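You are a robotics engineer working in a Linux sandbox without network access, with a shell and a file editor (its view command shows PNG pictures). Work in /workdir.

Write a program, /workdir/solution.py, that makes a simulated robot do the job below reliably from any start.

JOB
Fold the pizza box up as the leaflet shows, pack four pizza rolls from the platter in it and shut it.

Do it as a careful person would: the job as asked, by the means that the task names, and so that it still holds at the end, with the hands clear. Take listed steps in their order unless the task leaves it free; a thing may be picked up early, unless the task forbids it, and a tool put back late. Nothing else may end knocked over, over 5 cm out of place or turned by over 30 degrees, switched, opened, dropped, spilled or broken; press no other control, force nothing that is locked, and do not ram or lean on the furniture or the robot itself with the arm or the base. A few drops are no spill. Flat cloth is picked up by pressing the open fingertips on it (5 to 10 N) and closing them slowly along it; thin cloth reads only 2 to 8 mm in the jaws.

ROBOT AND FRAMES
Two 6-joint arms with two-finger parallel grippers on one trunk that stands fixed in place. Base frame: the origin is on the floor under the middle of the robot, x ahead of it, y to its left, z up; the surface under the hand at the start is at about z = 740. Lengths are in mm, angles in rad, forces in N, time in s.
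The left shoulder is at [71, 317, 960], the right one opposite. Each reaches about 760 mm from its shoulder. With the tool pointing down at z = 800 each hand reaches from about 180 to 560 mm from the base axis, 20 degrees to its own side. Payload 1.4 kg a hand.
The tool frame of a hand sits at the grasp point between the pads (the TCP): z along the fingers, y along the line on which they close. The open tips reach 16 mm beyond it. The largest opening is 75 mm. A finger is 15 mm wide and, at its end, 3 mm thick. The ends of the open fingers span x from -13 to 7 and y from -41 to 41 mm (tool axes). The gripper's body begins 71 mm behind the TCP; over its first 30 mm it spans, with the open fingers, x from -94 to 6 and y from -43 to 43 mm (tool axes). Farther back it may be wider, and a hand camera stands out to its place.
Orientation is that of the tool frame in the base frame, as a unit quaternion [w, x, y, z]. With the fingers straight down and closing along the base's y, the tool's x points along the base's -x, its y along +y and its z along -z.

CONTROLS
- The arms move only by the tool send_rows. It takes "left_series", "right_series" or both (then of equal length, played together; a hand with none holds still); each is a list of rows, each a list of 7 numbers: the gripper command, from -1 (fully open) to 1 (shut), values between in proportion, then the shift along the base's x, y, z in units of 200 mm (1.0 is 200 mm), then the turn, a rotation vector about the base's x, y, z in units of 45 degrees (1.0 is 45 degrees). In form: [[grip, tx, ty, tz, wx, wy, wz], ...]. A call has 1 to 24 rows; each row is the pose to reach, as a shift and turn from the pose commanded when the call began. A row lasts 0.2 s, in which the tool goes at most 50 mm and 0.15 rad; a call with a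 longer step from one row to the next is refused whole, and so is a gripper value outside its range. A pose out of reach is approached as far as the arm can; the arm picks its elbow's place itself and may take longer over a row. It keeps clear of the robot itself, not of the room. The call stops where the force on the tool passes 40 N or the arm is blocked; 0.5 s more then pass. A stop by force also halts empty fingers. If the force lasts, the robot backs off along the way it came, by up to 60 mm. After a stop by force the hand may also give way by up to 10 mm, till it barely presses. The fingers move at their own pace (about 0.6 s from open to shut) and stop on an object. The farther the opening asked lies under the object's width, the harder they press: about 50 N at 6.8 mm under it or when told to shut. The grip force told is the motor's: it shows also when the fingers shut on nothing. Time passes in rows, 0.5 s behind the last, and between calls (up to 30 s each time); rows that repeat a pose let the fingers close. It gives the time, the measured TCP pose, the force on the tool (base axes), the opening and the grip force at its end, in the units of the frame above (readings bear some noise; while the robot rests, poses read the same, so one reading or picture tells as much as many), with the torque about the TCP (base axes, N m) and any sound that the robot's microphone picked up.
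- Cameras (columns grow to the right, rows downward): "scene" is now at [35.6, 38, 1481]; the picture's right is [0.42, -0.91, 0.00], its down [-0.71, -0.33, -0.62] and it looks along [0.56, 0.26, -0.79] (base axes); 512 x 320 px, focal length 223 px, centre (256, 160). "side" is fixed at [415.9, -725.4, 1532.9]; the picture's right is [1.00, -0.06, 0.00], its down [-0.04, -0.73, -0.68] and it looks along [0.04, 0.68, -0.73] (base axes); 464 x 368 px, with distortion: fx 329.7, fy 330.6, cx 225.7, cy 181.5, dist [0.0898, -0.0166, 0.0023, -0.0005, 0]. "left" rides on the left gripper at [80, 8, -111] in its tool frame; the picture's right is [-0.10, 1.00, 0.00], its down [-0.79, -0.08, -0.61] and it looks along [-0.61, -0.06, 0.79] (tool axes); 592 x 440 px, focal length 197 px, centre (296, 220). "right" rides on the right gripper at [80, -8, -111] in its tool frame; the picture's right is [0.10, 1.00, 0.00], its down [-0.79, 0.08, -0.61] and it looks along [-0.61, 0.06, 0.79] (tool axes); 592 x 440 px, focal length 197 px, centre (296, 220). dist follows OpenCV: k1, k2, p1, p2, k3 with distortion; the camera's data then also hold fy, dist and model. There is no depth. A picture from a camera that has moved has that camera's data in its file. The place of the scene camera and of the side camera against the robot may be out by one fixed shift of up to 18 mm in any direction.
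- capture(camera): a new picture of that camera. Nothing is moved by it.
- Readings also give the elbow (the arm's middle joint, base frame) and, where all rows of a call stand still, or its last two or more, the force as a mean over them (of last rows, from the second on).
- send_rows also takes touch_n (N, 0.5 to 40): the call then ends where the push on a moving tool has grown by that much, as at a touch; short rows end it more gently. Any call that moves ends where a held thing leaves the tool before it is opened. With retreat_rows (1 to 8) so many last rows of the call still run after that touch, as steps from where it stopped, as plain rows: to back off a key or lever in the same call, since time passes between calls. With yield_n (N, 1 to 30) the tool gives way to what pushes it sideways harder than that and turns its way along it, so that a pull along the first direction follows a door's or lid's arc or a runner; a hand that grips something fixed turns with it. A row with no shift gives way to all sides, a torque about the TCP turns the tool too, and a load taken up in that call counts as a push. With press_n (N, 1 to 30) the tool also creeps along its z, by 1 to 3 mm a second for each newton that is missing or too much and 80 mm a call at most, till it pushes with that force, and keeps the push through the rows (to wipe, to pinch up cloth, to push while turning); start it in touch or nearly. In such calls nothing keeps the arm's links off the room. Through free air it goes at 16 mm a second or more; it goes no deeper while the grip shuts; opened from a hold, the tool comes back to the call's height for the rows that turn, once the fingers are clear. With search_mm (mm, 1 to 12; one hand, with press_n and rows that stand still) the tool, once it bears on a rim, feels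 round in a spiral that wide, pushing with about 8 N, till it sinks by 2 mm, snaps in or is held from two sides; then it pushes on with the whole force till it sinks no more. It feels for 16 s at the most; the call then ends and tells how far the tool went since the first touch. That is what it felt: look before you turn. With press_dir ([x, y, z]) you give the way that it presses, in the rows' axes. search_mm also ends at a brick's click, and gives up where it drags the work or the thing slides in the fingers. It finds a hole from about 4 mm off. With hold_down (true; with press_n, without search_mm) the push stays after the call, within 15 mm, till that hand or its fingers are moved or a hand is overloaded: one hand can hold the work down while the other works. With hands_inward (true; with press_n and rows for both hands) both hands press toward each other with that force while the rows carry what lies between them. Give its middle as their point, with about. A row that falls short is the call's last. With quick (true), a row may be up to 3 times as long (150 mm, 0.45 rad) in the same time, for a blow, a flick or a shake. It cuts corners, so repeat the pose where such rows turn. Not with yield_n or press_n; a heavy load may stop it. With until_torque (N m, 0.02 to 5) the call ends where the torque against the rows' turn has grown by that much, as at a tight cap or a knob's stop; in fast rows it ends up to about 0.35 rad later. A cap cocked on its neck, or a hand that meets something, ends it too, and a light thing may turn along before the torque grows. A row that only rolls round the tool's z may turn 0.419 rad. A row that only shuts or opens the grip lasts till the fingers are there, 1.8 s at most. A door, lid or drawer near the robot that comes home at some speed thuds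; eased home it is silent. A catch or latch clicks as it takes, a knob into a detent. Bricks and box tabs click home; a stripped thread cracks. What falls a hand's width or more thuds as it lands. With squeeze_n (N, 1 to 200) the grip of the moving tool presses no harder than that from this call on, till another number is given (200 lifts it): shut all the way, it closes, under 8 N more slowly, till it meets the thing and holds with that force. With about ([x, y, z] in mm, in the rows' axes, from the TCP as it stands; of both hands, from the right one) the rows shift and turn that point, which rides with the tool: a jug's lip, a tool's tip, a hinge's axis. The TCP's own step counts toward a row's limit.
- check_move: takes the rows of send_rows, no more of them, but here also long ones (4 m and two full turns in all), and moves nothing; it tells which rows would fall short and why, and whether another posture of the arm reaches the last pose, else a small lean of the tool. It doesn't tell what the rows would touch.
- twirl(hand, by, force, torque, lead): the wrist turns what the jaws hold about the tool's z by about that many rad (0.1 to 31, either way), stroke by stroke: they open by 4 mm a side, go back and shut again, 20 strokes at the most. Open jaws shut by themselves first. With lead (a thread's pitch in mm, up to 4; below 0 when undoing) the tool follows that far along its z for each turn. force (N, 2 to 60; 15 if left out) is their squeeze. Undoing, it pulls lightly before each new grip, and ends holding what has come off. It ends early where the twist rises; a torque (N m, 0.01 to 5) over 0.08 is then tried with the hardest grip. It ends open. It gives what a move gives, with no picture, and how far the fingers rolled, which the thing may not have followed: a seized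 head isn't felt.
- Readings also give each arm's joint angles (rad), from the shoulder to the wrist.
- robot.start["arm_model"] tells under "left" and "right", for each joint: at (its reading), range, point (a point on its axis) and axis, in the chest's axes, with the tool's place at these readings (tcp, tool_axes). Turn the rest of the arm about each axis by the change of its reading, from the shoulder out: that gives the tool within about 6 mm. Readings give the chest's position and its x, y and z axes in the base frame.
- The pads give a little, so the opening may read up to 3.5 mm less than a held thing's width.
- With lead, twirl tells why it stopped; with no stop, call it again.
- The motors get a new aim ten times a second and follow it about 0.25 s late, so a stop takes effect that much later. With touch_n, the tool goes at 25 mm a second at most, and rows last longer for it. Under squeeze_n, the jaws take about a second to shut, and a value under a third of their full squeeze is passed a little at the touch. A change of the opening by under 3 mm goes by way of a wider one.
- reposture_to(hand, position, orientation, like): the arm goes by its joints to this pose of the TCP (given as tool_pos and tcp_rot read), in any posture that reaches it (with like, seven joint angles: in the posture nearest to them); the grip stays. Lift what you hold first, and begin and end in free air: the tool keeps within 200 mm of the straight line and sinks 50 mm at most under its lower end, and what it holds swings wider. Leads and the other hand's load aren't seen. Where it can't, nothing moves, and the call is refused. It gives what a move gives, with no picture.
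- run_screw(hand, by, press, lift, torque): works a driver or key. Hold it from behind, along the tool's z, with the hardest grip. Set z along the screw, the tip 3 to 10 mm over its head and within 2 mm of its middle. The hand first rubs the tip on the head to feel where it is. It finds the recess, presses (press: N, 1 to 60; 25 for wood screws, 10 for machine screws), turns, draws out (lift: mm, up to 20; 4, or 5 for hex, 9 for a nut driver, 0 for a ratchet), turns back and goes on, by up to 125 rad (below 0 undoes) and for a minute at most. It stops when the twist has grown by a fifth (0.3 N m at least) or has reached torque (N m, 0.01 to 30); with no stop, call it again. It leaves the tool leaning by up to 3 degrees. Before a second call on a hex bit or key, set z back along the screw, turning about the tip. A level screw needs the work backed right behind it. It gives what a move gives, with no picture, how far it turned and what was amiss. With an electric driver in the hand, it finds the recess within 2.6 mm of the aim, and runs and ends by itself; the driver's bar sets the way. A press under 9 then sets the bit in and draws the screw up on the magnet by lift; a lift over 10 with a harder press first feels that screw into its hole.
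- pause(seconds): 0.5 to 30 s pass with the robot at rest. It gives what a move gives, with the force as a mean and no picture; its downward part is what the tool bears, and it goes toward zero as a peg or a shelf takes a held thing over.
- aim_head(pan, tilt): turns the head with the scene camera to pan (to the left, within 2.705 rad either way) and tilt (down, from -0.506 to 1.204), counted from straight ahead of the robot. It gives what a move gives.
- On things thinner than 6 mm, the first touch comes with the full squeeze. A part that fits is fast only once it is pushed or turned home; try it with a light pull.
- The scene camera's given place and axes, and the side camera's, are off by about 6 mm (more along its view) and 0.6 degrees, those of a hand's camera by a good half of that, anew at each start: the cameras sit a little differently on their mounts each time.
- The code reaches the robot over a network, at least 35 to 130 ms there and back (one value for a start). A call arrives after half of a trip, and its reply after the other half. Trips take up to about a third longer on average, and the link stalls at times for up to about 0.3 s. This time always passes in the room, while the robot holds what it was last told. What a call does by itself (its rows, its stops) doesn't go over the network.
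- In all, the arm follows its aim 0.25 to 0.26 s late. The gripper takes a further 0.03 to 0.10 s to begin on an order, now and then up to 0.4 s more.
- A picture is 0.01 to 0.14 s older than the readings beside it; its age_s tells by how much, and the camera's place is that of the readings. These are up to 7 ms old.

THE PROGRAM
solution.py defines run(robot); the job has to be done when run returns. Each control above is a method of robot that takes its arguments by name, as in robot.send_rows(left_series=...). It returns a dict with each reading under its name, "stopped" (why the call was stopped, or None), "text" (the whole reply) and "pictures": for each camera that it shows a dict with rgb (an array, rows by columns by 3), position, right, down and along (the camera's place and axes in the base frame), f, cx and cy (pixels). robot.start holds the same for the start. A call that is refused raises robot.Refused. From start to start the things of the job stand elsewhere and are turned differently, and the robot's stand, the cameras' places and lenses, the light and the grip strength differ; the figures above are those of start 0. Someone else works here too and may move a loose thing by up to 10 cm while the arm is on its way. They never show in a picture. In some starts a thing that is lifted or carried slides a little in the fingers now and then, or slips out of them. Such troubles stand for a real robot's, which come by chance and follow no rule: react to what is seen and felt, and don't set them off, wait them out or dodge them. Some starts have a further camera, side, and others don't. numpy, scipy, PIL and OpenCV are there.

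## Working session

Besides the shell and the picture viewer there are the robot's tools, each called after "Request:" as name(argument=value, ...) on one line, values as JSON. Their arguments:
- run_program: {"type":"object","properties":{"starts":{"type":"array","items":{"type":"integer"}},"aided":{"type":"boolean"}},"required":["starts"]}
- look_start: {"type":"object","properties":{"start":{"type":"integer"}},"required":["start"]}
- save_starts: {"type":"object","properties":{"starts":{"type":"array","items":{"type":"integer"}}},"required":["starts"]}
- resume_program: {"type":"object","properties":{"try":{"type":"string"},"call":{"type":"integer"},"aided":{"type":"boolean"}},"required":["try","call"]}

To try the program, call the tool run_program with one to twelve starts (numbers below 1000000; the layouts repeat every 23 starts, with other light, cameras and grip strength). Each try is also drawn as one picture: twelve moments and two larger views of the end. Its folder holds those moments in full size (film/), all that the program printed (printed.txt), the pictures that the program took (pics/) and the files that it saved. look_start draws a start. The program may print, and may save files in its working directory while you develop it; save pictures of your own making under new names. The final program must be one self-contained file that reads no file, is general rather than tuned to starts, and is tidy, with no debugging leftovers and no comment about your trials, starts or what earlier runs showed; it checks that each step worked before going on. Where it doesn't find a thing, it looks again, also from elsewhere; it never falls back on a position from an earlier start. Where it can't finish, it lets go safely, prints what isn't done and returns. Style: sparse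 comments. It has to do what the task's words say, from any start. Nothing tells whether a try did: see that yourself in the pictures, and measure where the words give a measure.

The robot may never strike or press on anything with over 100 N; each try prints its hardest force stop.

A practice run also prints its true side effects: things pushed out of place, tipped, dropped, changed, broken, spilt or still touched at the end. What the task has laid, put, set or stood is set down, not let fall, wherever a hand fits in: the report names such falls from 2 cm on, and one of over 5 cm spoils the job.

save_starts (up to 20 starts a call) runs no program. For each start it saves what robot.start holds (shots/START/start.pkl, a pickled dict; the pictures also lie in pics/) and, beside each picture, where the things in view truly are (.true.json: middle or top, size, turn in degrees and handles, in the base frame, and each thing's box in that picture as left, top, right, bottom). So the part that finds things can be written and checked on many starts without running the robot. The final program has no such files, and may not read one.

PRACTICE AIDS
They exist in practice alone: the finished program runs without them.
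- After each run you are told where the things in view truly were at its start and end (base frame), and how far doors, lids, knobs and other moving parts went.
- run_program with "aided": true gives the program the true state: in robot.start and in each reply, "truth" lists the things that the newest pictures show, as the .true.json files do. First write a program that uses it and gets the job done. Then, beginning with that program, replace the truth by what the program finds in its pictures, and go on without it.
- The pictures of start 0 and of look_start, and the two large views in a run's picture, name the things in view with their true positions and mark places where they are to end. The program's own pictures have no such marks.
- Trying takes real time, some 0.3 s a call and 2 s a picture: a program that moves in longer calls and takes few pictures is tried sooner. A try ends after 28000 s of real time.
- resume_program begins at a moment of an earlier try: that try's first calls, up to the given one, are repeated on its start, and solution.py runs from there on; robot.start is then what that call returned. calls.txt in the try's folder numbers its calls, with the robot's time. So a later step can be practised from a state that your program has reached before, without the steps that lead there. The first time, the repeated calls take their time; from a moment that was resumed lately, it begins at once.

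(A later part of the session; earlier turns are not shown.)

```bash
cd /workdir; cat dev/job.py | head -400
```

```text
from core import *
def side(flip): return -1 if flip else 1
def pol(r,a): return r*np.array([np.cos(rad(a)),np.sin(rad(a))])
SPAN={'S':(0,-45,45),'W':(-10,20,-40),'L':(0,-35,35)}
class Job(Core):
    slow=0
    def cheat_start(s):
        b=s.th['pizza box']; s.e.x[:3]=[*b['centre'][:2],rad(b['yaw']-90)]
        s.survey(R_)
    def now(s,n): return [t['now'] for k,t in s.th.items() if SH.get(k)==n][0]
    def survey(s,h):
        spots=[(-20,0,50,0),(-130,20,90,20),(-230,30,90,20),(-30,30,70,20)] if h==R_ else[(100,10,60,15),(110,30,90,25),(150,0,60,35)]; shots=[]
        for k,(X,Y,z,lean) in enumerate(spots):
            make=lambda az,fl:[presser(X,Y,az,lean,fl,z)]
            _,o=s.choose([h],itertools.product(range(60*k,360,180) if h==R_ else range(20*k,360,60),(0,1)),make,75); s.travel(h,make(*o)[0],75); shots.append(s.snap(h))
        s.e.TC[h]=hand_eye([p for _,p,_ in shots],shots[0][2])
        if s.e.TC[h] is None: raise Stuck('no eye')
        if not sum(s.fit(h,shot) for shot in shots): raise Stuck('survey')
    def pinch(s,n,N=21,top=118,phi=86,sq=13):
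        w=WIDTH[n[-1]]; a0=s.e.ang(n); d=min(68-w,22)
        Hf=lambda:crease(s.ang,n); pose=lambda x,fl,phi,g:finger(Hf(),x,-d,1.5,phi,g,fl,0,-1); g=w*np.cos(rad(a0))+d; g0=min(g+6,75)
        h=R_; o=s.reach(h,itertools.product(SPAN[n[-1]],(0,1)),lambda *o:[up(pose(*o,phi,g0),45),pose(*o,phi,g0),pose(*o,top,50)],g0,lambda o:abs(o[0])/200,70)
        y=-side(o[1]); F=lambda k:Hf()[:3,:3]@[0,-3*k,-N*k]; a0=s.now(n)
        def st():
            M=inv(Hf())@s.at(h); return f"{np.degrees(np.arctan2(-M[2,2],-M[1,2])):.1f} {ap(M,[.5,y*s.jaws(h)/2,16])[1:]} g{s.jaws(h)}/{s.last[h+'_finger_force']:.0f} F{(np.array(s.last[h+'_force'])@(s.B@Hf())[:3,:3]).round()[1:]}"
        s.exact(h,up(pose(*o,phi,g0),10),g0); held=False; log=[]
        if s.move(h,[(up(pose(*o,phi,g0),4),g0)]+[(pose(*o,phi,g0),g0,F(k),y*g0/2) for k in(0,.15,.4,.7,1)]):
            log.append(st())
            if s.move(h,[(pose(*o,phi,g),g-25,F(1),y*g/2)]*3,squeeze_n=sq):
                log.append(st())
                if s.move(h,[(pose(*o,u,g-(u-87)**2/200),g-25,F(1),y*g/2) for u in np.linspace(phi,top,6)[1:]],turn=.149,step=49): s.wait(h,2)
                held=s.last[h+'_finger_force']>4; log.append(f'g{s.jaws(h)} a{s.now(n)}')
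        s.to(h,s.at(h),g0,None,squeeze_n=200); s.to(h,up(pose(*o,90,g0),45),g0); s.e.shake(3,1)
        print(f'pinch {n} {o} N{N} sq{sq} phi{phi} a{a0}',' | '.join(log),'=>',s.now(n))
        a=s.e.ang(n); s.look(h,**{n:(a-3,a+10,a+24)}); return held
    def crimp(s,n,leans=(55,65,75,84),hold=15,turns=(120,127,134,141,147)):
        w=WIDTH[n[-1]]; Hf=lambda:crease(s.ang,n)
        def depth(a0,phi): return min((w*np.sin(rad(a0))-.5)/np.sin(rad(phi)),w*.45)
        def pose(x,fl,a,phi,l,g): return finger(Hf(),x,*(pol(w,a)-pol(l,phi)+pol(1.5,phi-90)),phi,g,fl)
        def make(x,fl,phi,turn):
            a0=s.e.ang(n); phi=max(phi,a0); l=depth(a0,phi); return [back(pose(x,fl,a0,phi,l,20),45)]+[pose(x,fl,a,max(a,phi),l,20) for a in(a0,90,turn)]
        h=R_; o=s.reach(h,itertools.product(SPAN[n[-1]],(0,1),leans,turns),make,30,lambda o:abs(o[0])/200+(max(o[2],s.e.ang(n))-45)/150-o[3]/60)
        a0=s.e.ang(n); phi=max(o[2],a0); turn=o[3]; l=depth(a0,phi); P=lambda a,ph,g:pose(*o[:2],a,ph,l,g)
        g=min(l*np.tan(rad(phi-a0))+3,w*.8); out=T(None,Hf()[:3,:3]@[0,*pol(3,phi-90)]); print('crimp',n,o,'l',round(l),'g',round(g)); y=side(o[1]); s.show=[n]
        s.exact(h,back(out@P(a0,phi,g+7),l+8),g+7,1.5); s.exact(h,out@P(a0,phi,g+7),g+7)
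        s.move(h,[(P(a0,phi,g),0)]*2); s.say('shut',h,Hf(),y)
        if s.jaws(h)<.8:
            s.to(h,back(P(a0,phi,g),45),30); s.e.shake(5,2); s.look(h,**{n:(0,a0-4,a0+6)}); return False
        s.move(h,[(P(t,max(t,phi),3),0) for t in np.linspace(a0,turn,12)[1:]]); s.wait(h,hold); s.say('held',h,Hf(),y); held=.8<s.jaws(h)<5
        rest=max(turn*.57,phi-10); X=P(rest,max(rest,phi),3)
        s.move(h,[(P(t,max(t,phi),3),0) for t in np.linspace(turn,rest,6)[1:]]); s.to(h,X,25); s.to(h,up(X,45))
        s.e.shake(8,3); s.look(h,**{n:(turn*.57-15,turn*.56,turn*.57+3) if held else(a0-6,a0+10,75)}); return held
    def squeeze(s,n,peak,top=122,N=22,hold=3):
        w=WIDTH[n[-1]]; Hf=lambda:crease(s.ang,n); edge=w*np.cos(rad(s.e.ang(n)))+1.5; d=min(68-edge,40); g=d+edge; t=top-90
        pose=lambda x,fl,phi,g:finger(Hf(),x,-d,1.5,phi,g,fl,0,-1); end=(1.5+d*np.sin(rad(peak))+1.5*np.cos(rad(peak)))/np.sin(rad(peak-t))
        h=R_; o=s.reach(h,itertools.product(SPAN[n[-1]],(0,1)),lambda *o:[up(pose(*o,95,75),60),pose(*o,95,75),pose(*o,top,50)],75,lambda o:abs(o[0])/200,70)
        y=-side(o[1]); F=Hf()[:3,:3]@[0,-2,-N]; F2=Hf()[:3,:3]@[0,-6,-N]; s.show=[n]; print('squeeze',n,o,'d',round(d),'end',round(end,1))
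        s.exact(h,up(pose(*o,95,75),10),75,2); s.move(h,[(pose(*o,95,75),75,F*k,y*37) for k in(0,.3,.65,1)])
        s.move(h,[(pose(*o,u,k),k,F,y*k/2) for u,k in zip(np.linspace(95,top,6),np.linspace(70,g-5,6))]); s.say('rolled',h,Hf(),y)
        ks=np.linspace(g-9,end-1.5,int((g-end-8)/4)); s.move(h,[(pose(*o,top,k),k,F2,y*k/2) for k in ks]); s.say('shut',h,Hf(),y); s.last=s.r.pause(seconds=hold); s.note(s.last); s.say('held',h,Hf(),y)
        s.move(h,[(pose(*o,top,k),k,F,y*k/2) for k in np.linspace(end+5,g-5,5)]+[(pose(*o,100,70),70)]); s.to(h,up(pose(*o,95,70),60))
        s.e.shake(4,2); s.look(h,**{n:(s.e.ang(n)-4,peak*.55,97)})
    def shift(s,goal,n='nS',x=-45):
        w=WIDTH['S']; pose=lambda fl,p,lean:finger(crease(s.ang,n),x,*pol(w-24,s.e.ang(n)),s.e.ang(n)+lean,0,fl,p,0)
        def way():
            D=inv(s.B)@goal; return [blend(np.eye(4),D,t) for t in np.linspace(0,1,int(max(np.linalg.norm(D[:3,3])/15,abs(logr(D[:3,:3])[2])/.06))+2)]
        W=way(); make=lambda *o:[up(pose(*o),45)]+[X@pose(*o) for X in(W[0],W[len(W)//2],W[-1])]
        h=R_; o=s.reach(h,itertools.product((0,1),(0,-20,20),(0,10)),make,30,lambda o:abs(o[1])/100+o[2]/50,30)
        M=pose(*o); s.exact(h,M,30,1.5); s.move(h,[(M,0)]*2); A=s.at(h)
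        s.move(h,[(X@M,0) for X in way()[1:]]); s.show=[n]; s.say('shifted',h); C=s.at(h)@inv(A); N=s.B@C
        s.to(h,C@M,30); s.to(h,up(C@M,45)); s.e.x[:3]=[*N[:2,3],np.arctan2(N[1,0],N[0,0])]; s.e.shake(6,4); s.look(h)
    def fold(s,n,goal):
        phis=itertools.cycle((86,85.2,86.8,86,84.5,87.5)); squeezed=0
        for k in range(12):
            a=s.e.ang(n)
            if a>=goal or squeezed and a>goal-6: return
            if a<15: s.pinch(n,phi=next(phis))
            elif a<52:
                if not s.crimp(n): s.pinch(n,phi=next(phis))
            else: s.squeeze(n,158); squeezed+=1
        raise Stuck(n)
    def ear(s,n):
        m=1 if n[0]=='n' else -1; e=1 if n[1]=='F' else -1; h=R_
        def pose(fl,a,wall=90):
            y,z=pol(31.4,wall); R=rz(90-90*e-m*e*a)
            return T(R@rz(180*fl)@DOWN,[e*93.3,m*(91.6+y),z+1.5]+R@[45 if fl else 37,0,16])
        make=lambda fl,lead,top:[up(pose(fl,s.e.ang(n)+lead),40)]+[pose(fl,a) for a in np.linspace(s.e.ang(n)+lead,top,9)]
        fl,lead,top=s.reach(h,itertools.product((0,1),(0,8,16,24),(162,155,148,140,125,110)),make,30,lambda o:o[1]/100-o[2]/50)
        a0=s.e.ang(n)+lead; M=pose(fl,a0,s.e.ang(n[0]+'S')); g=26+lead; s.exact(h,M,g,1.5); s.move(h,[(M,0)]*2); s.show=[n,n[0]+'S']; held=s.jaws(h)>.8; rest=a0
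        if held:
            s.move(h,[(pose(fl,a),0) for a in np.linspace(a0,top,int((top-a0)/8)+2)],turn=.149); s.wait(h,8); s.say(f'{n} {fl} {lead} {top}',h); rest=top*.52
            s.move(h,[(pose(fl,a),0) for a in np.linspace(top,rest,int((top-rest)/8)+2)[1:]],turn=.149)
        M=pose(fl,rest,86); s.to(h,M,26); s.to(h,up(M,40))
        s.e.shake(4,2); s.look(h,**{n:(a0-lead-3,rest,rest+9)}); print('ear',n,s.e.ang(n).round(),s.now(n))
    def settle(s,goal,tol=18):
        for k in range(3):
            D=inv(s.B)@goal
            if np.linalg.norm(D[:2,3])<tol and abs(logr(D[:3,:3])[2])<rad(5): return
            s.shift(goal)
    def hold(s):
        pose=lambda fl,phi,p,z=1.5:finger(crease(s.ang,'FW'),0,86,z,phi,0,fl,p,0)
        h=L_; o=s.reach(h,itertools.product((0,1),(45,52),(0,-15,15)),lambda *o:[pose(*o,40),pose(*o)],0,lambda o:o[1]/200+abs(o[2])/150)
        s.exact(h,pose(*o,10),0,2); s.move(h,[(pose(*o,3),0,[0,0,-k]) for k in(0,3,6,8)]); s.say('hold',h)
        return pose(*o,60)
    def front(s):
        Hf=lambda:crease(s.ang,'FW')
        wall=lambda x,fl,p:finger(crease(s.ang,'nS'),x,*pol(26,s.e.ang('nS')),s.e.ang('nS')+2,0,fl,p,0)
        def pose(fl,p,I,O=None,phi=45):
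            d=np.subtract(I if O is None else O,I); g=np.linalg.norm(d)
            return finger(Hf(),0,*I,90+np.degrees(np.arctan2(d[1],d[0])) if g else phi,g,fl,p,-1),g
        def tip(fw,wt,iw,r=28): return pol(48.1,fw)+pol(6.6,fw+wt)+pol(r,fw+wt+iw)+pol(1.5,fw+wt+iw-90)
        lift=[(87,10)]+[tip(a,8,6)+pol(3,a-90) for a in(10,25,40,55,70,85)]+[tip(90,20,10)+[2,1]]
        roll=[(tip(89,35,12),(8,32)),(tip(85,55,15),(8,28)),(tip(86,70,25),(4,25)),(tip(87,75,45),(3.5,21)),((-24,24),(4,15)),((-16,15),(4,15))]
        make=lambda *o:[pose(*o,I)[0] for I in lift[::2]]+[pose(*o,*r)[0] for r in roll]+[up(pose(*o,*roll[-1])[0],60)]
        _,o=s.choose([L_],itertools.product((0,1),(0,-10,10,-20,20)),make,30,NAMES,lambda o:abs(o[1])/50)
        Q=iks(L_,[s.aim(L_,M) for M in make(*o)])[0]; s.travel(L_,pose(*o,(125,45))[0],0)
        w=s.reach(R_,itertools.product((-68,68),(0,1),(0,-15,15,-30,30)),lambda *w:[up(wall(*w),45),wall(*w)],30,lambda w:abs(w[2])/200+wall(*w)[0,3]/200,30,Q)
        print('front',o,w); M=wall(*w); s.exact(R_,M,30,1.5); s.move(R_,[(M,0)]*2); s.e.guess('nS',s.e.ang('nS'),3); s.e.shake(2,1); s.look(L_); s.show=['FW','WT','IW','nS','fS','nFE','fFE']
        M=s.cmd[R_]; s.play(R_,[(s.B@about([-96.6,0,0],[0,-rad(8),0])@inv(s.B)@M,0)],step=8); s.say('pitched',R_)
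        s.exact(L_,pose(*o,(118,12))[0],0,2); s.move(L_,[pose(*o,lift[0])],step=15); s.say('under',L_,Hf())
        s.play(R_,[(up(M,-5),0)],step=8); s.say('down',R_)
        for I in lift[1:]: s.follow(L_,*pose(*o,I),tol=4,tries=2); s.say(f'{I.round()}',L_,Hf())
        for r in roll: s.follow(L_,*pose(*o,*r),tol=3,most=14); s.say(f'{np.round(r[0])} {s.push(L_,s.lag(L_)).round()}',L_,Hf(),-side(o[0]))
        X=pose(*o,(-8,14),(1.5,14))[0]; s.follow(L_,X,20); s.o=o; s.M=M
    def seat(s,z=14,N=30,turn=16):
        Hf=lambda:crease(s.ang,'FW'); o=s.o; M=s.M; X=finger(Hf(),0,-3.3,z,90,0,*o,0)
        s.play(L_,[(s.cmd[L_],12)]*2); s.say('shut',L_,Hf())
        s.play(L_,[(s.cmd[L_],0)]*2,squeeze_n=N); s.say('shut',L_,Hf()); A=s.at(L_)
        for a in np.arange(4,turn+1,4):
            Y=Hf()@about([0,1.5,48],[rad(a),0,0])@inv(Hf())@A; s.to(L_,Y,0,[0,0,-a*.6]); s.say(f'roll{a}',L_,Hf())
            if 'click' in s.last['text']: break
        s.to(L_,A,35,squeeze_n=200); s.say('open',L_,Hf()); s.to(L_,up(X@T(rx(0)),60)); s.say('up',L_,Hf())
        s.e.lock(); s.e.shake(4,2); s.look(L_); s.play(R_,[(M,30)]); s.play(R_,[(up(M,50),30)]); s.say('end',R_)
    def bw(s):
        l=s.th['lid']; d=np.subtract(l['centre'],l['pivot']); tot=np.degrees(np.arctan2(d[2],-d[:2]@s.B[:2,0])); return f"BW {tot-l['now']:.0f} piv{l['pivot']}"
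    def rock(s,top=80):
        wall=lambda x,fl,p:finger(crease(s.ang,'nS'),x,*pol(22,s.e.ang('nS')),s.e.ang('nS'),0,fl,p,0)
        turn=lambda a:about([-96.6,0,0],[0,-rad(a),0])
        make=lambda *w:[up(wall(*w),45)]+[turn(a)@wall(*w) for a in np.linspace(0,top,5)]
        w=s.reach(R_,itertools.product((0,),(0,1),(0,-15,15,-30,30)),make,30,lambda w:abs(w[2])/200); M=wall(*w); print('rock',w)
        s.exact(R_,M,30,1.5); s.move(R_,[(M,0)]*2); s.show=['BW','LID','nBE','fBE','nW','fW','FL']
        for a in(20,40,60,top): s.move(R_,[(up(turn(b)@M,-3),0) for b in np.linspace(a-15,a,4)]); s.say(f'rock{a}',R_)
        s.move(R_,[(turn(b)@M,0) for b in np.linspace(top,0,14)]); s.say('back',R_); s.to(R_,M,30); s.to(R_,up(M,50)); s.e.shake(5,2); s.e.guess('BW',s.now('BW'),3); s.look(R_); print(s.e.ang('BW'),s.bw())
    def lidtip(s,fl,p,b,l,off=1.5):
        r=np.interp(b+l,[50,95],[158,125])
        return finger(crease(s.ang*0,'BW'),0,*(pol(48.1,b)+pol(r,b+l)+pol(off,b+l-90)),np.interp(b+l,[90,180],[45,70]),0,fl,p,-1)
    def shut(s,b1=88):
        Hf=lambda:crease(s.ang,'BW'); b0=s.e.ang('BW'); pose=s.lidtip
        wall=lambda x,fl,p:finger(crease(s.ang,'FW'),x,-3.3,20,90,0,fl,p,0)
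        arc=[(b,4) for b in np.linspace(b0,b1,5)]+[(b1,l) for l in(15,25,35)]
        make=lambda *o:[pose(*o,b0,0,30)]+[pose(*o,*a) for a in arc+[(b1,60),(b1,90)]]
        _,o=s.choose([R_],itertools.product((0,1),(0,-15,15)),make,0,NAMES,lambda o:abs(o[1])/100)
        Q=iks(R_,[s.aim(R_,M) for M in make(*o)[:-2]])[0]; s.travel(R_,back(make(*o)[0],60),0)
        w=s.reach(L_,itertools.product((0,),(0,1),(0,-15,15)),lambda *w:[up(wall(*w),50),wall(*w)],30,lambda w:abs(w[2])/200,30,Q); print('shut',o,w)
        M=wall(*w); s.exact(L_,M,30,1.5); s.move(L_,[(M,0)]*2,squeeze_n=200); s.to(L_,M,0,[0,0,-5]); s.to(R_,make(*o)[0]); s.show=['BW','LID','nBE','fBE','nW','fW','FL']
        for a in arc: s.follow(R_,pose(*o,*a),0,most=6,tol=4,tries=2); s.say(f'{np.round(a)} {s.bw()}',R_,Hf())
        s.o=o; s.w=w; s.M=M
    def close(s,b1=88):
        Hf=lambda:crease(s.ang,'BW'); o=s.o; w=s.w; pose=s.lidtip; M=s.M
        horn=lambda y,z,phi=55:finger(crease(s.ang,'FW'),0,y,z,phi,0,*w[1:],0)
        s.to(L_,M,30); s.say(f'open {s.bw()}',L_); s.to(L_,up(M,45),step=20); s.say(f'up {s.bw()}',L_); s.to(L_,horn(20,70),0); s.say(f'free {s.bw()}',L_)
        s.exact(L_,horn(-13,53),0,1.5); s.say('horn',L_)
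        for l in(45,55,62,69,75,80,84):
            s.follow(R_,pose(*o,b1,l),0,most=10,tol=3,tries=2); s.say(f'{l} {s.bw()}',R_,Hf())
            if l in(69,84): s.snap(L_)
        s.to(L_,horn(25,65)); s.say(f'out {s.bw()}',L_)
        for l in(88,92,95):
            s.follow(R_,pose(*o,b1,l),0,most=10,tol=3,tries=2); s.say(f'{l} {s.bw()}',R_,Hf())
        s.snap(L_); mark(s,'down'); s.wait(R_,5)
        for dz in(5,10,20,40,70): s.to(R_,up(pose(*o,b1,90),dz),step=10); s.say(f'off{dz} {s.bw()}',R_)
        s.snap(L_); s.last=s.r.pause(seconds=10); s.note(s.last); s.say(f'later {s.bw()}',R_)
    def hold2(s):
        pose=lambda fl,p,z=49.6:finger(crease(s.ang,'FW'),0,-3,z,50,0,fl,p,0)
        h=L_; o=s.reach(h,itertools.product((0,1),(0,-15,15)),lambda *o:[pose(*o,90),pose(*o)],0,lambda o:abs(o[1])/150)
        s.exact(h,pose(*o,58),0,2); s.move(h,[(pose(*o,51),0,[0,0,-k]) for k in(0,3,6,10,14,18,8)]); s.say('hold',h)
        return pose(*o,100)
    def rolls(s,h):
        q,p,_=s.snap(h); C=s.e.camera(h,q,s.e.x)[0]; return find_rolls(p,C)
    def pack(s,places):
        h=L_; spots=[(-33,-33),(-33,33),(33,-33),(33,33)]
        def grip(xy,yaw,tilt,z):
            R=rz(yaw)@ry(-tilt)@DOWN; return T(R,np.r_[xy,z]-R@[0,0,12])
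        for spot in spots:
            xy=min(places,key=lambda p:np.linalg.norm(p)); places=[p for p in places if p is not xy]
            best=[]
            for tilt in(0,12,24,36):
                a=[(min(iks(h,[s.aim(h,grip(xy,yaw,tilt,z)) for z in(13,85)])[1],.3),-abs(yaw+90)/900,yaw) for yaw in range(-180,180,15)]; a=max(a,key=lambda t:t[0]+t[1])
                for yaw in range(-180,180,15):
                    Q,m=iks(h,[s.aim(h,grip(spot,yaw,tilt,z)) for z in(11,75)])
                    c=s.room(h,Q+s.e.dq(h,Q[0],s.e.x),60,('base',),fine=False).min() if m>0 else 0
                    P,r=spheres(h,Q[:1]+s.e.dq(h,Q[0],s.e.x),60); f=to_card(P+[0,0,0],r,s.B@T(None,[0,0,0]),s.ang,('base',))[0,-NF:]; k=P[0,-NF:,2]>765
                    best.append((min(a[0]/.25,m/.25,c/15,f[k].min()/10,1)-tilt/150-abs(yaw-a[2])/900,tilt,a[2],yaw,round(a[0],2),round(m,2),round(c),round(f[k].min())))
            _,tilt,y0,y1,*rest=max(best); print('pack',xy,spot,tilt,y0,y1,rest)
            s.travel(h,grip(xy,y0,tilt,85),75)
            seen=[ap(inv(s.B),[*p,754])[:2] for p in s.rolls(h)]; new=min(seen,key=lambda p:np.linalg.norm(p-xy)); print(' seen',np.array(seen),new-xy); xy=new
            s.exact(h,grip(xy,y0,tilt,40),75,2); s.to(h,grip(xy,y0,tilt,13),step=15); log=[]
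            for g in(56,52,49,46,43,40):
                s.play(h,[(s.cmd[h],g)]*2); log.append((g,s.jaws(h),s.last[h+'_finger_force']))
                if log[-1][2]>3.5: break
            print(log); g=50
            s.to(h,grip(xy,y0,tilt,80)); s.say('lift',h); s.bias[h]*=0; s.to(h,grip(spot,y1,tilt,80)); s.look(h); s.exact(h,grip(spot,y1,tilt,35),None,2); s.to(h,grip(spot,y1,tilt,11),step=12); s.say('down',h)
            s.move(h,[(grip(spot,y1,tilt,11),g+10)]*2,squeeze_n=200); s.to(h,grip(spot,y1,tilt,85)); print([(ap(inv(s.B),t['centre']),t['tilt']) for t in s.last['truth'] if t['name']=='pizza roll'])
    def shut2(s,b1=89,l1=67):
        Hf=lambda:crease(s.ang,'BW'); b0=s.e.ang('BW'); pose=s.lidtip
        horn=lambda fl,p,X,z:finger(crease(s.ang*0,'FW'),0,X-96.6,z-1.5,55,0,fl,p,0)
        arc=[(b,4) for b in np.linspace(b0,b1,5)]+[(b1,l) for l in(15,25,35,45,54,61,l1)]
        make=lambda *o:[pose(*o,b0,0,30)]+[pose(*o,*a) for a in arc+[(b1,90)]]
        _,o=s.choose([R_],itertools.product((0,1),(0,-15,15)),make,0,NAMES,lambda o:abs(o[1])/100)
        Q=iks(R_,[s.aim(R_,M) for M in make(*o)])[0]; s.travel(R_,back(make(*o)[0],60),0)
        w=s.reach(L_,itertools.product((0,1),(0,-15,15)),lambda *w:[horn(*w,125,70),horn(*w,101,38),horn(*w,81,55)],0,lambda w:abs(w[1])/200,0,Q); print('shut',o,w)
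        s.exact(L_,horn(*w,101,38),0,1.5); s.to(R_,make(*o)[0]); s.show=['BW','LID','nBE','fBE','nW','fW','FL']
        for a in arc: s.follow(R_,pose(*o,*a),0,most=6,tol=4,tries=2); s.say(f'{np.round(a)} {s.bw()}',R_,Hf())
        s.o=o; s.w=w; s.e.guess('BW',90,.5); s.e.guess('LID',l1-3,1); s.snap(L_); s.snap(R_); print(s.e.ang('LID'),s.e.ang('FL'))
    def close2(s,b1=89):
        Hf=lambda:crease(s.ang,'BW'); o=s.o; w=s.w; pose=s.lidtip
        horn=lambda X,z:finger(crease(s.ang*0,'FW'),0,X-96.6,z-1.5,55,0,*w,0)
        def lid(l): s.follow(R_,pose(*o,b1,l),0,most=8,tol=3,tries=2); s.say(f'{l} {s.bw()}',R_,Hf())
        def tip(*P): s.follow(L_,horn(*P),most=5,tol=2,tries=2); s.say(f'tuck{np.round(P)} {s.bw()}',L_)
        horn=lambda X,z:finger(crease(s.ang*0,'FW'),0,X-96.6,z-1.5,72,0,*w,0)
        s.move(L_,[(horn(135,50),0),(horn(125,80),0)]); lid(72); s.e.guess('LID',70,1); X,_,z=ap(frames(s.ang)['FL'],[-367.3,0,0]); print('tip',X,z)
        s.exact(L_,horn(X+10,z-15),0,1.5); s.say('ready',L_)
        for P in np.linspace([X,z-15],[77,59],4): tip(*P); print(s.room(L_,s.q(L_)[None],0,NAMES))
        lid(76); lid(80); tip(84,59); lid(85); s.snap(L_); s.to(L_,horn(115,88)); s.say(f'out {s.bw()}',L_)
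        for l in(88,92,95): s.follow(R_,pose(*o,b1,l),0,most=10,tol=3,tries=2); s.say(f'{l} {s.bw()}',R_,Hf())
        mark(s,'down')
        for dz in(5,10,20,40,70): s.to(R_,up(pose(*o,b1,90),dz),step=10); s.say(f'off{dz} {s.bw()}',R_)
        s.snap(L_)
        for t in(2,8,20,30): s.last=s.r.pause(seconds=t); s.note(s.last); s.say(f'later {s.bw()}',R_)
def find_rolls(p,C):
    R,G,B=cv2.GaussianBlur(p['rgb'].astype(np.float32),(0,0),.8).transpose(2,0,1)
    m=cv2.morphologyEx(np.uint8(((R-B)/(R+B+20)>.22)&(R>1.12*G)),cv2.MORPH_CLOSE,np.ones((3,3)))
    g=np.stack(np.meshgrid(np.arange(150,850,2.),np.arange(-500,650,2.)),-1); u=np.float32(proj(p,ap(inv(C),np.dstack([g,np.full(g.shape[:2],754)]))))
    top=cv2.morphologyEx(cv2.remap(m,u,None,cv2.INTER_NEAREST),cv2.MORPH_OPEN,cv2.getStructuringElement(cv2.MORPH_ELLIPSE,(13,13)))
    n,lab,st,c=cv2.connectedComponentsWithStats(top)
    return [c[i]*2+[150,-500] for i in range(1,n) if 1500<st[i,4]*4<4200]
```

```bash
cd /workdir; for r in 070_start26 070_start38; do echo == $r; dev/o $r | cut -c1-190; done
```

```text
== 070_start26
MARK find 0 t0 box[ 484 -270  741],-43,0 
MARK sides 15 t29 box[ 484 -270  741],-43,0 
 26 t50 pinch nS 86  | box[ 483 -270  741],-43,0 
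  look 8 r look:1067<pinch<fold [119, 192] n194 s0.98 hand[-0.2 -0.   0. ] box[-2.4  0.9 -0. ] nS:22/7 
 38 t63 pinch nS 85.2  | box[ 481 -269  741],-43,0 nS=7
  look 10 r look:1067<crimp<fold [-25, 99, 11, 45, -28, 150, 222] n232 s0.92 hand[-1.8 -0.2 -0.4] box[ 15.9 -23.7  -0.3] nS:41/41 
 52 t83 crimp nS True | box[ 499 -290  741],-43,0 nS=41
 63 t105 shift  | box[ 407 -198  742],-2,0 nS=41
 75 t121 pinch fS 86  | box[ 406 -197  741],-1,0 fS=12 nS=41
 86 t133 pinch fS 85.2  | box[ 393 -198  741],0,0 fS=17 nS=41
 101 t154 crimp fS True | box[ 401 -196  741],1,0 fBE=-4 fFE=-4 fS=78 nS=40
 113 t172 crimp nS True | box[ 400 -199  741],0,0 fBE=-4 fFE=-4 fS=77 nS=68
  look 22 r look:1067<squeeze<fold [52, 126, 77, 122, 58, 129] n155 s0.74 hand[-0.1  0.   0.2] box[ 7.   0.4 -0.4] nS:71/71 
 123 t187 squeeze nS  | box[ 409 -201  741],-1,0 fBE=-4 fFE=-4 fS=77 nS=71
MARK ears 123 t187 box[ 409 -201  741],-1,0 fBE=-4 fFE=-4 fS=77 nS=71
  look 28 r look:1067<ear<turn_in [194, 183, 190, 184, 198, 227] n240 s0.91 hand[-2.  -2.1 -0.7] box[-5.7 -3.3 -0.5] nFE:84/84 
 148 t234 ear nFE  | box[ 405 -201  742],-2,0 fFE=-4 fS=77 nFE=84 nS=71
 160 t257 ear fFE  | box[ 407 -201  742],-1,0 fBE=-4 fFE=84 fS=78 nFE=84 nS=71
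 172 t277 ear fBE  | box[ 409 -202  742],-1,0 fBE=85 fFE=84 fS=78 nFE=84
 184 t297 ear nBE  | box[ 409 -202  741],-1,0 fBE=85 fFE=84 nBE=85 nFE=84 nS=71
MARK front 186 t303 box[ 409 -201  742],-1,0 fBE=85 fFE=84 fS=78 nBE=85 nFE=84 nS=71
   > 228 347.5 follow:883<roll_front<front l ['stopped in row 2 (left hand): the arm was blocked; the commanded pose is now the measured one']
 232 t352 seat False | box[ 418 -212  743],-3,1 FW=61 fFE=102 fS=68 nBE=85 nFE=102 nS=70 WT=90
While trying to lock the front wall: the inner wall did not come down.
   at 234 roll_front:1571<front:1611<attempt:1843
  look 37 r look_around:1079<find [64, 51, 72, 53, 68, 74, 31, 38, 0, -35, -5] n98 s0.68 hand[-3.3 -2.9 -4.4] box[-16.   -4.2   1.7] IW:31/2 nFE:84/98 WT:46/89 fS:79/68 FW:77/61 fFE:83/98 
  look 38 r look:1067<approach<shift [148, 150, 150] n168 s0.82 hand[1.1 3.4 1. ] box[1.7 7.5 0.3] nFE:84/98 IW:30/2 FW:77/61 WT:46/89 fS:79/68 
  look 39 r look:1067<shift<settle [159] n175 s0.85 hand[-0.1  0.8 -0.2] box[ 1.5 -0.3 -1.2] nFE:84/98 IW:30/2 FW:77/61 WT:46/89 fS:78/68 
 253 t392 shift  | box[ 410 -195  741],-2,0 FW=61 fBE=85 fS=68 nBE=85 nFE=98 nS=68 WT=89
  look 40 r look:1067<approach<roll_front [158, 158, 155] n175 s0.84 hand[0.4 0.3 0.2] box[ 0.3 -0.3 -0.1] WT:46/89 FW:77/61 IW:30/2 nFE:84/98 fFE:83/98 
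  look 41 l roll_front:1554<front [6, 3, 16, 3, 1, 9, -7] n32 s0.52 hand[-2.5 -0.8 -1. ] box[ 5.  13.3 -3.4] nS:71/66 WT:45/84 FW:78/58 IW:30/1 nFE:84/98 fFE:83/98 LOST
   > 286 436.9 follow:883<roll_front<front l ['stopped in row 2 (left hand): the arm was blocked; the commanded pose is now the measured one']
   > 288 440.2 follow:883<roll_front<front l ['stopped in row 4 (left hand): the arm was blocked; the commanded pose is now the measured one']
   > 291 445.2 follow:883<roll_front<front l ['stopped in row 4 (left hand): the arm was blocked; the commanded pose is now the measured one']
 304 t458 seat False | box[ 429 -194  742],-3,0 FW=23 fFE=98 fS=75 nBE=85 nFE=98 nS=66 WT=81
While trying to lock the front wall: the inner wall did not come down.
   at 306 roll_front:1571<front:1611<attempt:1843
  look 42 r look_around:1079<find [98, 136, 94, 134, 113, 130] n167 s0.73 hand[ 0.3 -0.  -0.5] box[-5.8  1.9  0.2] nFE:84/98 IW:30/-1 FW:81/23 WT:45/74 
  look 43 r look:1067<approach<shift [220] n235 s0.89 hand[0.7 1.4 0.8] box[ 0.8  1.3 -0.1] nFE:84/98 FW:81/23 IW:30/-1 WT:45/74 
  look 44 r look:1067<shift<settle [213] n228 s0.89 hand[-0.  -0.   0.2] box[-1.2  0.6  0.2] nFE:84/98 FW:81/23 IW:30/-1 WT:45/74 
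 325 t494 shift  | box[ 408 -187  741],0,0 FW=23 fBE=85 fS=75 nBE=85 nFE=98 nS=65 WT=74
  look 45 r look:1067<approach<roll_front [207] n224 s0.87 hand[ 0.1 -0.2 -0.1] box[-0.2  0.4  0. ] IW:31/-1 WT:46/74 FW:82/23 nFE:84/98 
  look 46 l roll_front:1554<front [0, -2, 9, -9, -45, -14, -32] n31 s0.44 hand[-1.2 -2.2  0.6] box[ 8.1 17.4  1.8] nS:62/67 IW:33/-1 WT:48/74 FW:79/23 nFE:85/98 LOST
 369 t548 seat False | box[ 410 -187  741],0,0 FW=15 fFE=98 fS=75 nBE=85 nFE=98 nS=66 WT=84
While trying to lock the front wall: the inner wall did not come down.
   at 371 roll_front:1571<front:1611<attempt:1843
  look 47 r look_around:1079<find [128, 139, 127, 137, 120, 137] n168 s0.75 hand[-1.2 -0.8 -1.3] box[-3.   4.2  0.7] nFE:86/98 IW:30/0 FW:48/15 WT:45/84 
  look 48 r look:1067<approach<roll_front [209] n228 s0.86 hand[1.2 1.3 0.9] box[ 1.1  0.7 -0.1] IW:30/0 WT:45/84 FW:48/15 nFE:86/98 
  look 49 l roll_front:1554<front [2, 8, 1, 46, -3, 1, 4] n67 s0.61 hand[ 0.2 -0.5  0.9] box[138.1 -43.2  28. ] IW:30/0 WT:45/84 FW:48/15 nFE:86/98 LOST
 428 t634 seat False | box[ 416 -186  741],0,0 FW=14 fFE=98 fS=75 nBE=85 nFE=98 nS=66 WT=88
While trying to lock the front wall: the inner wall did not come down.
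   at 430 roll_front:1571<front:1611<attempt:1843
EXIT
END 430 635.9 box[ 416 -186  741],0,0 FW=14 fBE=85 fFE=98 fS=75 nBE=85 nFE=98 nS=66 WT=88
== 070_start38
MARK find 0 t0 box[ 359 -200  741],21,0 
MARK sides 15 t28 box[ 359 -200  741],21,0 
 28 t50 pinch fS 86  | box[ 360 -200  742],22,0 fS=11
   > 37 60.5 pinch:1288<fold<sides r ['stopped in row 5 (right hand): the arm was blocked (hand on something outside); the commanded pose is now the measured one']
 40 t63 pinch fS 85.2  | box[ 351 -206  741],22,0 fS=16
 58 t93 crimp fS True | box[ 356 -203  742],22,0 fS=75
 69 t118 shift  | box[ 405 -189  742],0,0 fS=75
 81 t133 pinch nS 86  | box[ 404 -189  742],1,0 fS=75 nS=12
 94 t146 pinch nS 85.2  | box[ 412 -191  741],0,0 fS=74 nS=22
  look 18 r look:1067<crimp<fold [118, 174, 119, 178, 99, 177] n193 s0.83 hand[ 0.1 -0.3  0.1] box[ 1.1 -5.6 -0.6] nS:62/62 fS:79/74 
 110 t168 crimp nS True | box[ 413 -199  741],-1,0 fS=74 nS=62
  look 20 r look:1067<squeeze<fold [84, 134, 84, 131, 48, 109] n158 s0.77 hand[-0.9 -0.2 -0.5] box[ 2.3 -0.4 -0.2] nS:72/72 fS:79/74 
 120 t181 squeeze nS  | box[ 416 -200  741],-2,0 fS=74 nS=72
MARK ears 120 t181 box[ 416 -200  741],-2,0 fS=74 nS=72
 129 t193 shift  | box[ 402 -195  741],-1,0 fS=74 nS=72
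 154 t239 ear nFE  | box[ 396 -195  742],-2,0 fS=74 nFE=84 nS=72
 166 t259 ear fFE  | box[ 399 -196  742],-2,0 fFE=83 fS=75 nFE=84 nS=72
 179 t279 ear fBE  | box[ 401 -196  741],-2,0 fBE=86 fFE=83 fS=75 nFE=84
 191 t300 ear nBE  | box[ 401 -197  742],-1,0 fBE=86 fFE=83 nBE=84 nFE=84 nS=72
MARK front 193 t304 box[ 400 -195  742],-1,0 fBE=86 fFE=83 fS=75 nBE=84 nFE=84 nS=72
 245 t356 seat False | box[ 405 -204  741],-4,0 FW=59 fFE=87 fS=70 nBE=84 nFE=87 nS=73 WT=36
While trying to lock the front wall: the inner wall did not come down.
   at 247 roll_front:1571<front:1611<attempt:1843
  look 37 r look_around:1079<find [152, 157, 153, 158, 153, 154] n185 s0.77 hand[-0.9  0.8  0. ] box[-9.7  3.9  1.2] IW:30/1 WT:45/36 FW:78/59 fS:78/70 fFE:82/86 
  look 38 r look:1067<approach<roll_front [155, 158, 162, 157, 42, -47, -14] n195 s0.71 hand[ 1.  -0.3  0.4] box[ 0.6 -1.6  0. ] WT:45/36 IW:30/1 FW:79/59 
  look 39 l roll_front:1554<front [-18, -24, -2, -21, -49, -39, -14] n35 s0.34 hand[ -9.1   5.4 -11.7] box[14.5 -5.2  6.2] WT:45/36 IW:30/1 FW:79/59 LOST
 308 t443 seat False | box[ 414 -215  742],-8,0 FW=71 fBE=86 fFE=87 fS=75 nBE=84 nFE=87 nS=75 WT=37
While trying to lock the front wall: the inner wall did not come down.
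   at 310 roll_front:1571<front:1611<attempt:1843
  look 40 r look_around:1079<find [171, 181, 172, 181, 174, 181] n202 s0.83 hand[-0.5  0.2 -0.4] box[-5.9  9.1  0.4] IW:30/2 WT:46/36 FW:79/59 
  look 41 r look:1067<approach<shift [187] n205 s0.85 hand[1.3 1.3 0.6] box[ 0.4 -0.4 -0.1] IW:30/2 FW:78/59 WT:45/36 
  look 42 r look:1067<shift<settle [172, 183, 186] n203 s0.84 hand[-0.3 -0.8 -0.2] box[ 1.9 -2.9 -0.9] IW:30/2 FW:78/59 WT:45/36 
 328 t478 shift  | box[ 400 -201  742],-2,0 FW=59 fBE=86 fS=75 nBE=84 nFE=86 nS=72 WT=36
  look 43 r look:1067<approach<roll_front [178, 183, 183] n213 s0.76 hand[0.4 0.1 0.3] box[-0.3 -0.2  0. ] WT:46/36 IW:31/2 FW:78/59 
  look 44 l roll_front:1554<front [-14, -16, 1, -49, -34, -45, -50] n28 s0.37 hand[ -6.3   7.3 -12.2] box[-0.3  9.2  1. ] WT:46/36 IW:31/2 FW:78/59 LOST
 378 t537 seat False | box[ 408 -212  741],-5,0 FW=59 fBE=86 fFE=86 fS=73 nBE=84 nFE=87 nS=74 WT=36
While trying to lock the front wall: the inner wall did not come down.
   at 380 roll_front:1571<front:1611<attempt:1843
  look 45 r look_around:1079<find [171, 178, 171, 177, 169, 175] n200 s0.82 hand[-1.4 -0.4 -0.5] box[-6.2  6.5  0.2] IW:30/1 WT:46/36 FW:79/59 
  look 46 r look:1067<approach<shift [187] n205 s0.86 hand[1.1 1.1 0.4] box[ 0.1 -0.5 -0. ] IW:30/1 FW:79/59 WT:45/36 
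  look 47 r look:1067<shift<settle [166, 170, 179] n184 s0.84 hand[ 0.1 -0.2  0. ] box[-0.4 -1.  -0.4] IW:30/1 FW:78/59 WT:45/36 
 398 t572 shift  | box[ 400 -198  742],-2,0 FW=59 fBE=86 fS=73 nBE=84 nFE=86 nS=71 WT=36
  look 48 r look:1067<approach<roll_front [204, 207, 203] n233 s0.80 hand[0.1 0.6 0.2] box[-0.  -0.4 -0. ] WT:46/36 IW:31/1 FW:78/59 
  look 49 l roll_front:1554<front [-15, -17, -9, -24, -19, -29, -40] n21 s0.28 hand[ -8.4   6.3 -11.7] box[ 0.6 10.4 -4. ] WT:45/36 IW:30/1 FW:79/59 LOST
   > 444 628.4 seat:1579<roll_front<front l ['stopped in row 2 (left hand): the force on the tool passed its limit at 40 N (the readings are from after the stop); the commanded pose is now t
 446 t631 seat False | box[ 410 -212  742],-6,0 FW=62 fFE=87 fS=71 nBE=84 nFE=87 nS=72 WT=36
While trying to lock the front wall: the inner wall did not come down.
   at 448 roll_front:1571<front:1611<attempt:1843
EXIT
END 448 632.5 box[ 410 -212  742],-6,0 FW=59 fBE=86 fFE=86 fS=71 nBE=84 nFE=87 nS=72 WT=36
```

```bash
cd /workdir; grep -l "^pitched" runs/*/out.txt runs/*/printed.txt 2>/dev/null; for f in $(grep -l "^pitched" runs/*/out.txt runs/*/printed.txt 2>/dev/null | tail -3); do echo == $f; grep -A22 "^pitched" $f | cut -c1-220; done
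```

```text
runs/041_start58/out.txt
runs/043_start58/out.txt
runs/044_start58/out.txt
runs/046_start58/out.txt
runs/047_start58/out.txt
runs/048_start58/out.txt
runs/049_start58/out.txt
runs/052_start58/out.txt
== runs/048_start58/out.txt
pitched t255.6 r[-74.2  90.7  31.3] ph87 g2.2/52 F[ 1. -1.  2.] box[ 381 -196  755],2,8 nS=87 nFE=84 fFE=84
under t257.6 l[ 5.1 88.1 14.3] ph45 g0.0/35 F[ 2. -1. -1.] box[ 380 -197  755],2,8 nS=87 fFE=84 nFE=84
down t258.6 r[-70.5  91.   27. ] ph87 g2.2/52 F[-3. -1.  8.] box[ 381 -196  743],2,1 IW=4 WT=5 nS=88 FW=9 fFE=84 nFE=84
[80. 17.] t260.1 l[ 6.2 87.7 14.1] ph46 g0.0/35 F[-1.  4. -3.] box[ 381 -196  743],2,1 IW=4 WT=5 nS=87 FW=9 fFE=84 nFE=84
[73. 38.] t261.3 l[ 7.7 77.  37.7] ph45 g0.0/35 F[ 1.  4. -3.] box[ 382 -197  743],2,1 IW=9 WT=10 nS=87 FW=19 fFE=84 nFE=84
[61. 55.] t263.3 l[ 4.9 58.1 59.8] ph44 g0.0/35 F[ 5. -0. -2.] box[ 382 -197  743],1,1 IW=8 WT=9 nS=87 FW=37 fFE=84 nFE=84
[44. 69.] t265.2 l[ 1.6 47.9 66.8] ph46 g0.0/35 F[ 3. -1. -5.] box[ 382 -197  743],1,1 IW=6 WT=8 nS=88 FW=46 nFE=85 fFE=84
[25. 78.] t266.4 l[ 3.1 23.9 81.6] ph44 g0.0/35 F[-1.  3. -2.] box[ 383 -198  743],1,1 IW=6 WT=7 nS=87 FW=66 nFE=87 fFE=85
[ 4. 82.] t268.2 l[ 6.9 -0.  91.6] ph43 g0.0/35 F[-4.  5.  0.] box[ 383 -198  743],1,1 IW=6 WT=7 nS=87 FW=83 fFE=88 nFE=89 fS=81
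[-13.  80.] t270.0 l[  6.8 -13.9  85.4] ph44 g0.0/35 F[1. 2. 0.] box[ 383 -198  742],1,1 IW=8 WT=10 nS=87 FW=91 fFE=91 nFE=90 fS=81
[-22.  74.] [-2.  0. -4.] t272.8 l[  7.7 -21.9  79.6] ph34 g51.8/1 F[1. 2. 3.] box[ 384 -200  741],1,0 WT=18 IW=12 FW=91 nS=87 fFE=92 nFE=96 fS=81
[-26.  65.] [-1.  1. -6.] t275.9 l[  6.2 -27.3  71.3] ph41 g50.3/1 F[1. 2. 7.] box[ 384 -200  741],1,0 WT=32 IW=12 FW=91 nS=87 nFE=98 fFE=94 fS=81
[-31.  52.] [ 1.  1. -7.] t278.5 l[  6.1 -33.6  55.7] ph52 g43.7/2 F[ 2. -1.  6.] box[ 384 -200  741],1,0 WT=64 IW=13 FW=91 nS=87 nFE=95 fFE=98 fS=84
[-29.  39.] [ 1.  0. -9.] t281.3 l[  5.4 -31.5  41.4] ph62 g38.5/2 F[-1. -1.  8.] box[ 384 -200  741],1,0 WT=81 FW=89 IW=27 nFE=93 fFE=96 nS=88 fS=89
[-24  24] [ 4.  1. -3.] t284.1 l[ -1.1 -17.   14.7] ph74 g29.6/2 F[-2. -0.  3.] box[ 381 -196  742],2,1 FW=88 IW=83 WT=81 nFE=90 fFE=90 nS=88 fS=88
[-16  15] [ 4. -2. -3.] t287.1 l[ -0.  -15.   15.3] ph90 g20.0/2 F[ 1. -7.  2.] box[ 380 -194  743],3,1 IW=86 FW=89 WT=80 nFE=90 fFE=90 nS=88 fS=88
   > 291.2 ['stopped in row 2 (left hand): the held thing left the tool; the commanded pose is now the measured one']
shut16 t291.2 l[ 4.3 -8.9 15.9] ph88 g16.3/3 F[-0. -1.  0.] box[ 382 -196  743],2,1 IW=96 FW=89 WT=74 nFE=90 fFE=90 nS=88 fS=88
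shut12.5 t292.9 l[ 4.1 -8.  15.4] ph89 g13.3/5 F[-0. -2.  1.] box[ 382 -197  743],2,1 IW=102 FW=89 WT=71 nFE=90 fFE=90 nS=88 fS=88
shut9 t294.1 l[ 3.8 -7.3 15.4] ph89 g10.0/6 F[-2.  2. -0.] box[ 382 -197  742],1,1 IW=109 FW=90 WT=70 nFE=90 fFE=90 nS=88 fS=88
shut5.5 t295.3 l[ 3.9 -6.9 15.5] ph89 g8.9/24 F[-2.  1.  0.] box[ 382 -197  742],1,1 IW=109 FW=90 WT=71 nFE=90 fFE=90 nS=88 fS=88
shut0 t296.3 l[ 3.8 -6.8 15.6] ph89 g8.5/52 F[-1.  2. -0.] box[ 382 -197  743],1,1 IW=109 FW=90 WT=71 nFE=90 fFE=90 nS=88 fS=88
open t297.6 l[ 5.1 -7.5 17.5] ph89 g34.8/1 F[-0. -0.  1.] box[ 381 -196  742],2,0 FW=88 IW=92 WT=66 nFE=89 fFE=89 nS=88 fS=88
== runs/049_start58/out.txt
pitched t255.6 r[-73.2  91.4  31.3] ph87 g2.2/52 F[1. 3. 3.] box[ 381 -197  755],2,8 nS=87 nFE=84 fFE=84
under t257.6 l[ 4.9 88.4 13.6] ph45 g0.0/35 F[ 0.  1. -1.] box[ 381 -197  755],2,8 nS=87 fFE=84 nFE=84
down t258.8 r[-69.9  91.4  27.4] ph87 g2.2/52 F[-2.  2. 10.] box[ 381 -196  743],2,1 IW=4 WT=4 nS=87 FW=7 fFE=84 nFE=84
[80. 17.] t260.8 l[ 7.9 87.5 16.4] ph47 g0.0/35 F[ 4.  2. -3.] box[ 382 -197  743],1,1 IW=5 WT=5 nS=87 FW=9 fFE=84 nFE=84
[73. 38.] t262.8 l[ 6.1 72.5 40.9] ph45 g0.0/35 F[-0.  4. -3.] box[ 383 -199  742],1,1 IW=10 WT=11 nS=87 FW=21 nFE=84 fFE=84
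[61. 55.] t264.6 l[ 1.3 58.9 57.2] ph44 g0.0/34 F[ 2.  1. -2.] box[ 383 -199  742],1,0 IW=7 WT=8 nS=87 FW=36 nFE=84 fFE=84
[44. 69.] t266.4 l[ 2.3 45.  69.2] ph46 g0.0/35 F[0. 1. 2.] box[ 383 -199  742],1,0 IW=7 WT=8 nS=87 FW=49 nFE=85 fFE=84
[25. 78.] t267.5 l[ 4.1 25.3 82.8] ph45 g0.0/34 F[-1.  1.  2.] box[ 383 -199  742],1,0 IW=6 WT=8 nS=87 FW=65 nFE=87 fFE=84
[ 4. 82.] t269.2 l[ 7.9  0.4 90.2] ph44 g0.0/35 F[-4.  5.  2.] box[ 384 -199  742],1,0 IW=6 WT=7 nS=87 FW=82 fFE=88 nFE=89 fS=81
[-13.  80.] t271.0 l[  7.1 -14.1  85.9] ph44 g0.0/35 F[-5.  7.  5.] box[ 384 -199  742],1,0 IW=7 WT=9 nS=87 FW=91 fFE=91 nFE=90 fS=81
[-22.  74.] [-3. -0. -5.] t274.0 l[  6.7 -22.1  79. ] ph35 g51.8/1 F[3. 2. 5.] box[ 384 -200  741],1,0 WT=18 IW=12 FW=91 nS=87 fFE=92 nFE=95 fS=81
[-26.  65.] [-1.  0. -6.] t276.5 l[  6.4 -26.4  70.9] ph41 g50.7/2 F[ 3. -2.  4.] box[ 384 -200  741],1,0 WT=33 IW=12 FW=91 nS=87 fFE=94 nFE=97 fS=81
[-31.  52.] [ 0.  0. -7.] t279.1 l[  5.8 -32.4  54.5] ph52 g44.0/2 F[-2.  1.  9.] box[ 384 -200  741],1,0 WT=66 IW=13 FW=91 nS=87 fFE=99 nFE=95 fS=85
[-29.  39.] [  0.  -0. -10.] t281.7 l[  6.8 -31.3  43.4] ph61 g37.4/2 F[ 1. -1.  9.] box[ 384 -200  741],1,0 WT=82 FW=91 IW=23 fFE=98 nFE=95 nS=88 fS=89
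[-24  24] [ 4.  1. -2.] t284.5 l[ -1.2 -17.5  14.8] ph74 g30.0/2 F[ 4. -8.  1.] box[ 381 -196  743],3,1 FW=89 IW=80 WT=85 nFE=90 fFE=90 nS=89 fS=89
   > 285.7 ['stopped in row 3 (left hand): the held thing left the tool; the commanded pose is now the measured one']
[-16  15] [0. 0. 0.] t285.7 l[ -2.8 -18.6  17.6] ph81 g20.4/2 F[ 2. -5.  0.] box[ 378 -194  742],3,0 IW=80 FW=89 WT=84 nFE=90 fFE=90 nS=89 fS=89
MARK front 203
   > 289.5 ['stopped in row 2 (left hand): the held thing left the tool; the commanded pose is now the measured one']
shut t289.5 l[ 5.6 -7.9 18.5] ph89 g12.6/3 F[ 1. -2.  1.] box[ 384 -197  744],2,1 IW=105 FW=90 WT=70 nFE=90 fFE=90 nS=88 fS=88
shut t293.7 l[ 4.2 -0.2 31. ] ph90 g8.9/31 F[-0. -0. -2.] box[ 384 -190  752],2,4 IW=109 FW=90 WT=71 nFE=90 fFE=90 nS=90 fS=88
roll4 t294.5 l[ 3.  -1.9 28.8] ph93 g8.9/30 F[ 5. -4.  1.] box[ 384 -191  751],2,4 IW=107 FW=90 WT=73 nFE=90 fFE=90 nS=90 fS=88
roll8 t295.8 l[ 3.1 -4.3 25.5] ph96 g9.6/31 F[-1.  4.  3.] box[ 384 -194  749],1,3 IW=104 FW=90 WT=76 nFE=90 fFE=90 nS=90 fS=89
== runs/052_start58/out.txt
pitched t524.8 l[95.9 -6.2 25.8] ph75 g8.5/52 F[-5. -5.  0.] box[ 363 -158  751],0,6 FL=93 fW=85 nW=91
under t528.8 r[ -6.6 219.8   6.4] ph53 g0.0/39 F[ 6. -3.  2.] box[ 364 -156  751],0,5 FL=93 nW=91 fW=85
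down t529.8 l[94.3 -7.  24.6] ph75 g8.5/52 F[8. 7. 4.] box[ 365 -156  741],0,0 FL=93 LID=3 nW=91 fW=85
[205.  36.] t530.8 r[ -7.1 215.7  30.1] ph54 g0.0/39 F[-6.  8. -3.] box[ 365 -156  741],0,0 FL=93 LID=6 nW=91 fW=85
[193.  70.] t532.0 r[ -8.  205.5  63.1] ph54 g0.0/39 F[-1.  5. -2.] box[ 365 -156  741],0,0 FL=93 LID=11 nW=91 fW=85
[170. 106.] t533.2 r[ -7.9 185.6  99.5] ph55 g0.0/40 F[-3.  8. -0.] box[ 366 -156  741],0,0 FL=93 LID=23 nW=91 fW=85
[138. 138.] t534.4 r[ -7.9 146.6 132.7] ph53 g0.0/40 F[-3.  5.  1.] box[ 366 -155  741],0,0 FL=93 LID=40 fW=85 nW=91
[101. 161.] t535.6 r[ -6.6 106.3 155.5] ph53 g0.0/39 F[-5.  6. -0.] box[ 366 -155  742],0,0 FL=93 LID=54 nW=91 fW=85
[ 63. 174.] t536.8 r[ -6.6  69.  168.5] ph53 g0.0/40 F[-2.  3.  0.] box[ 366 -155  742],0,0 FL=93 LID=69 nW=91 fW=85
[ 25. 178.] t537.9 r[ -6.3  29.4 175.2] ph53 g0.0/39 F[-3.  3.  0.] box[ 366 -155  741],0,0 FL=93 LID=84 nW=91 fW=85
[ -6. 178.] t539.1 r[ -5.7   0.1 175. ] ph53 g0.0/39 F[-1.  3.  1.] box[ 366 -155  742],0,0 FL=93 LID=91 nW=91 fW=84
[-31. 175.] t540.1 r[-12.3 -11.  175.1] ph55 g0.0/39 F[-1.  8.  4.] box[ 372 -146  741],1,0 FL=93 LID=91 nW=91 fW=84
left t543.7 r[ -4.8 197.7 165.3] ph52 g0.0/39 F[ 5. -5. -1.] box[ 369 -152  741],0,0 FL=93 LID=41 nW=91 fW=84
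end t545.5 l[95.  -5.8 69.7] ph76 g29.6/0 F[ 1.  0. -0.] box[ 369 -152  741],0,0 FL=93 LID=41 nW=91 fW=84
  look 60 l [65, 75, 70, 42, 48, 51, -30] (91, 0.52, 0.6) hand [-0.6 -0.6  0.1] box [ 1.6 -1.   0.6] WT:80/76 LID:4/41 nW:96/91 LOST
  look 61 l [86, 87, 100] (187, 0.78, 1.0) hand [-1.4 -2.6  2.6] box [-0.8  1.1  0.7] WT:80/76 nBE:72/90 LID:-3/41 nW:96/91 
MARK rear 385
```

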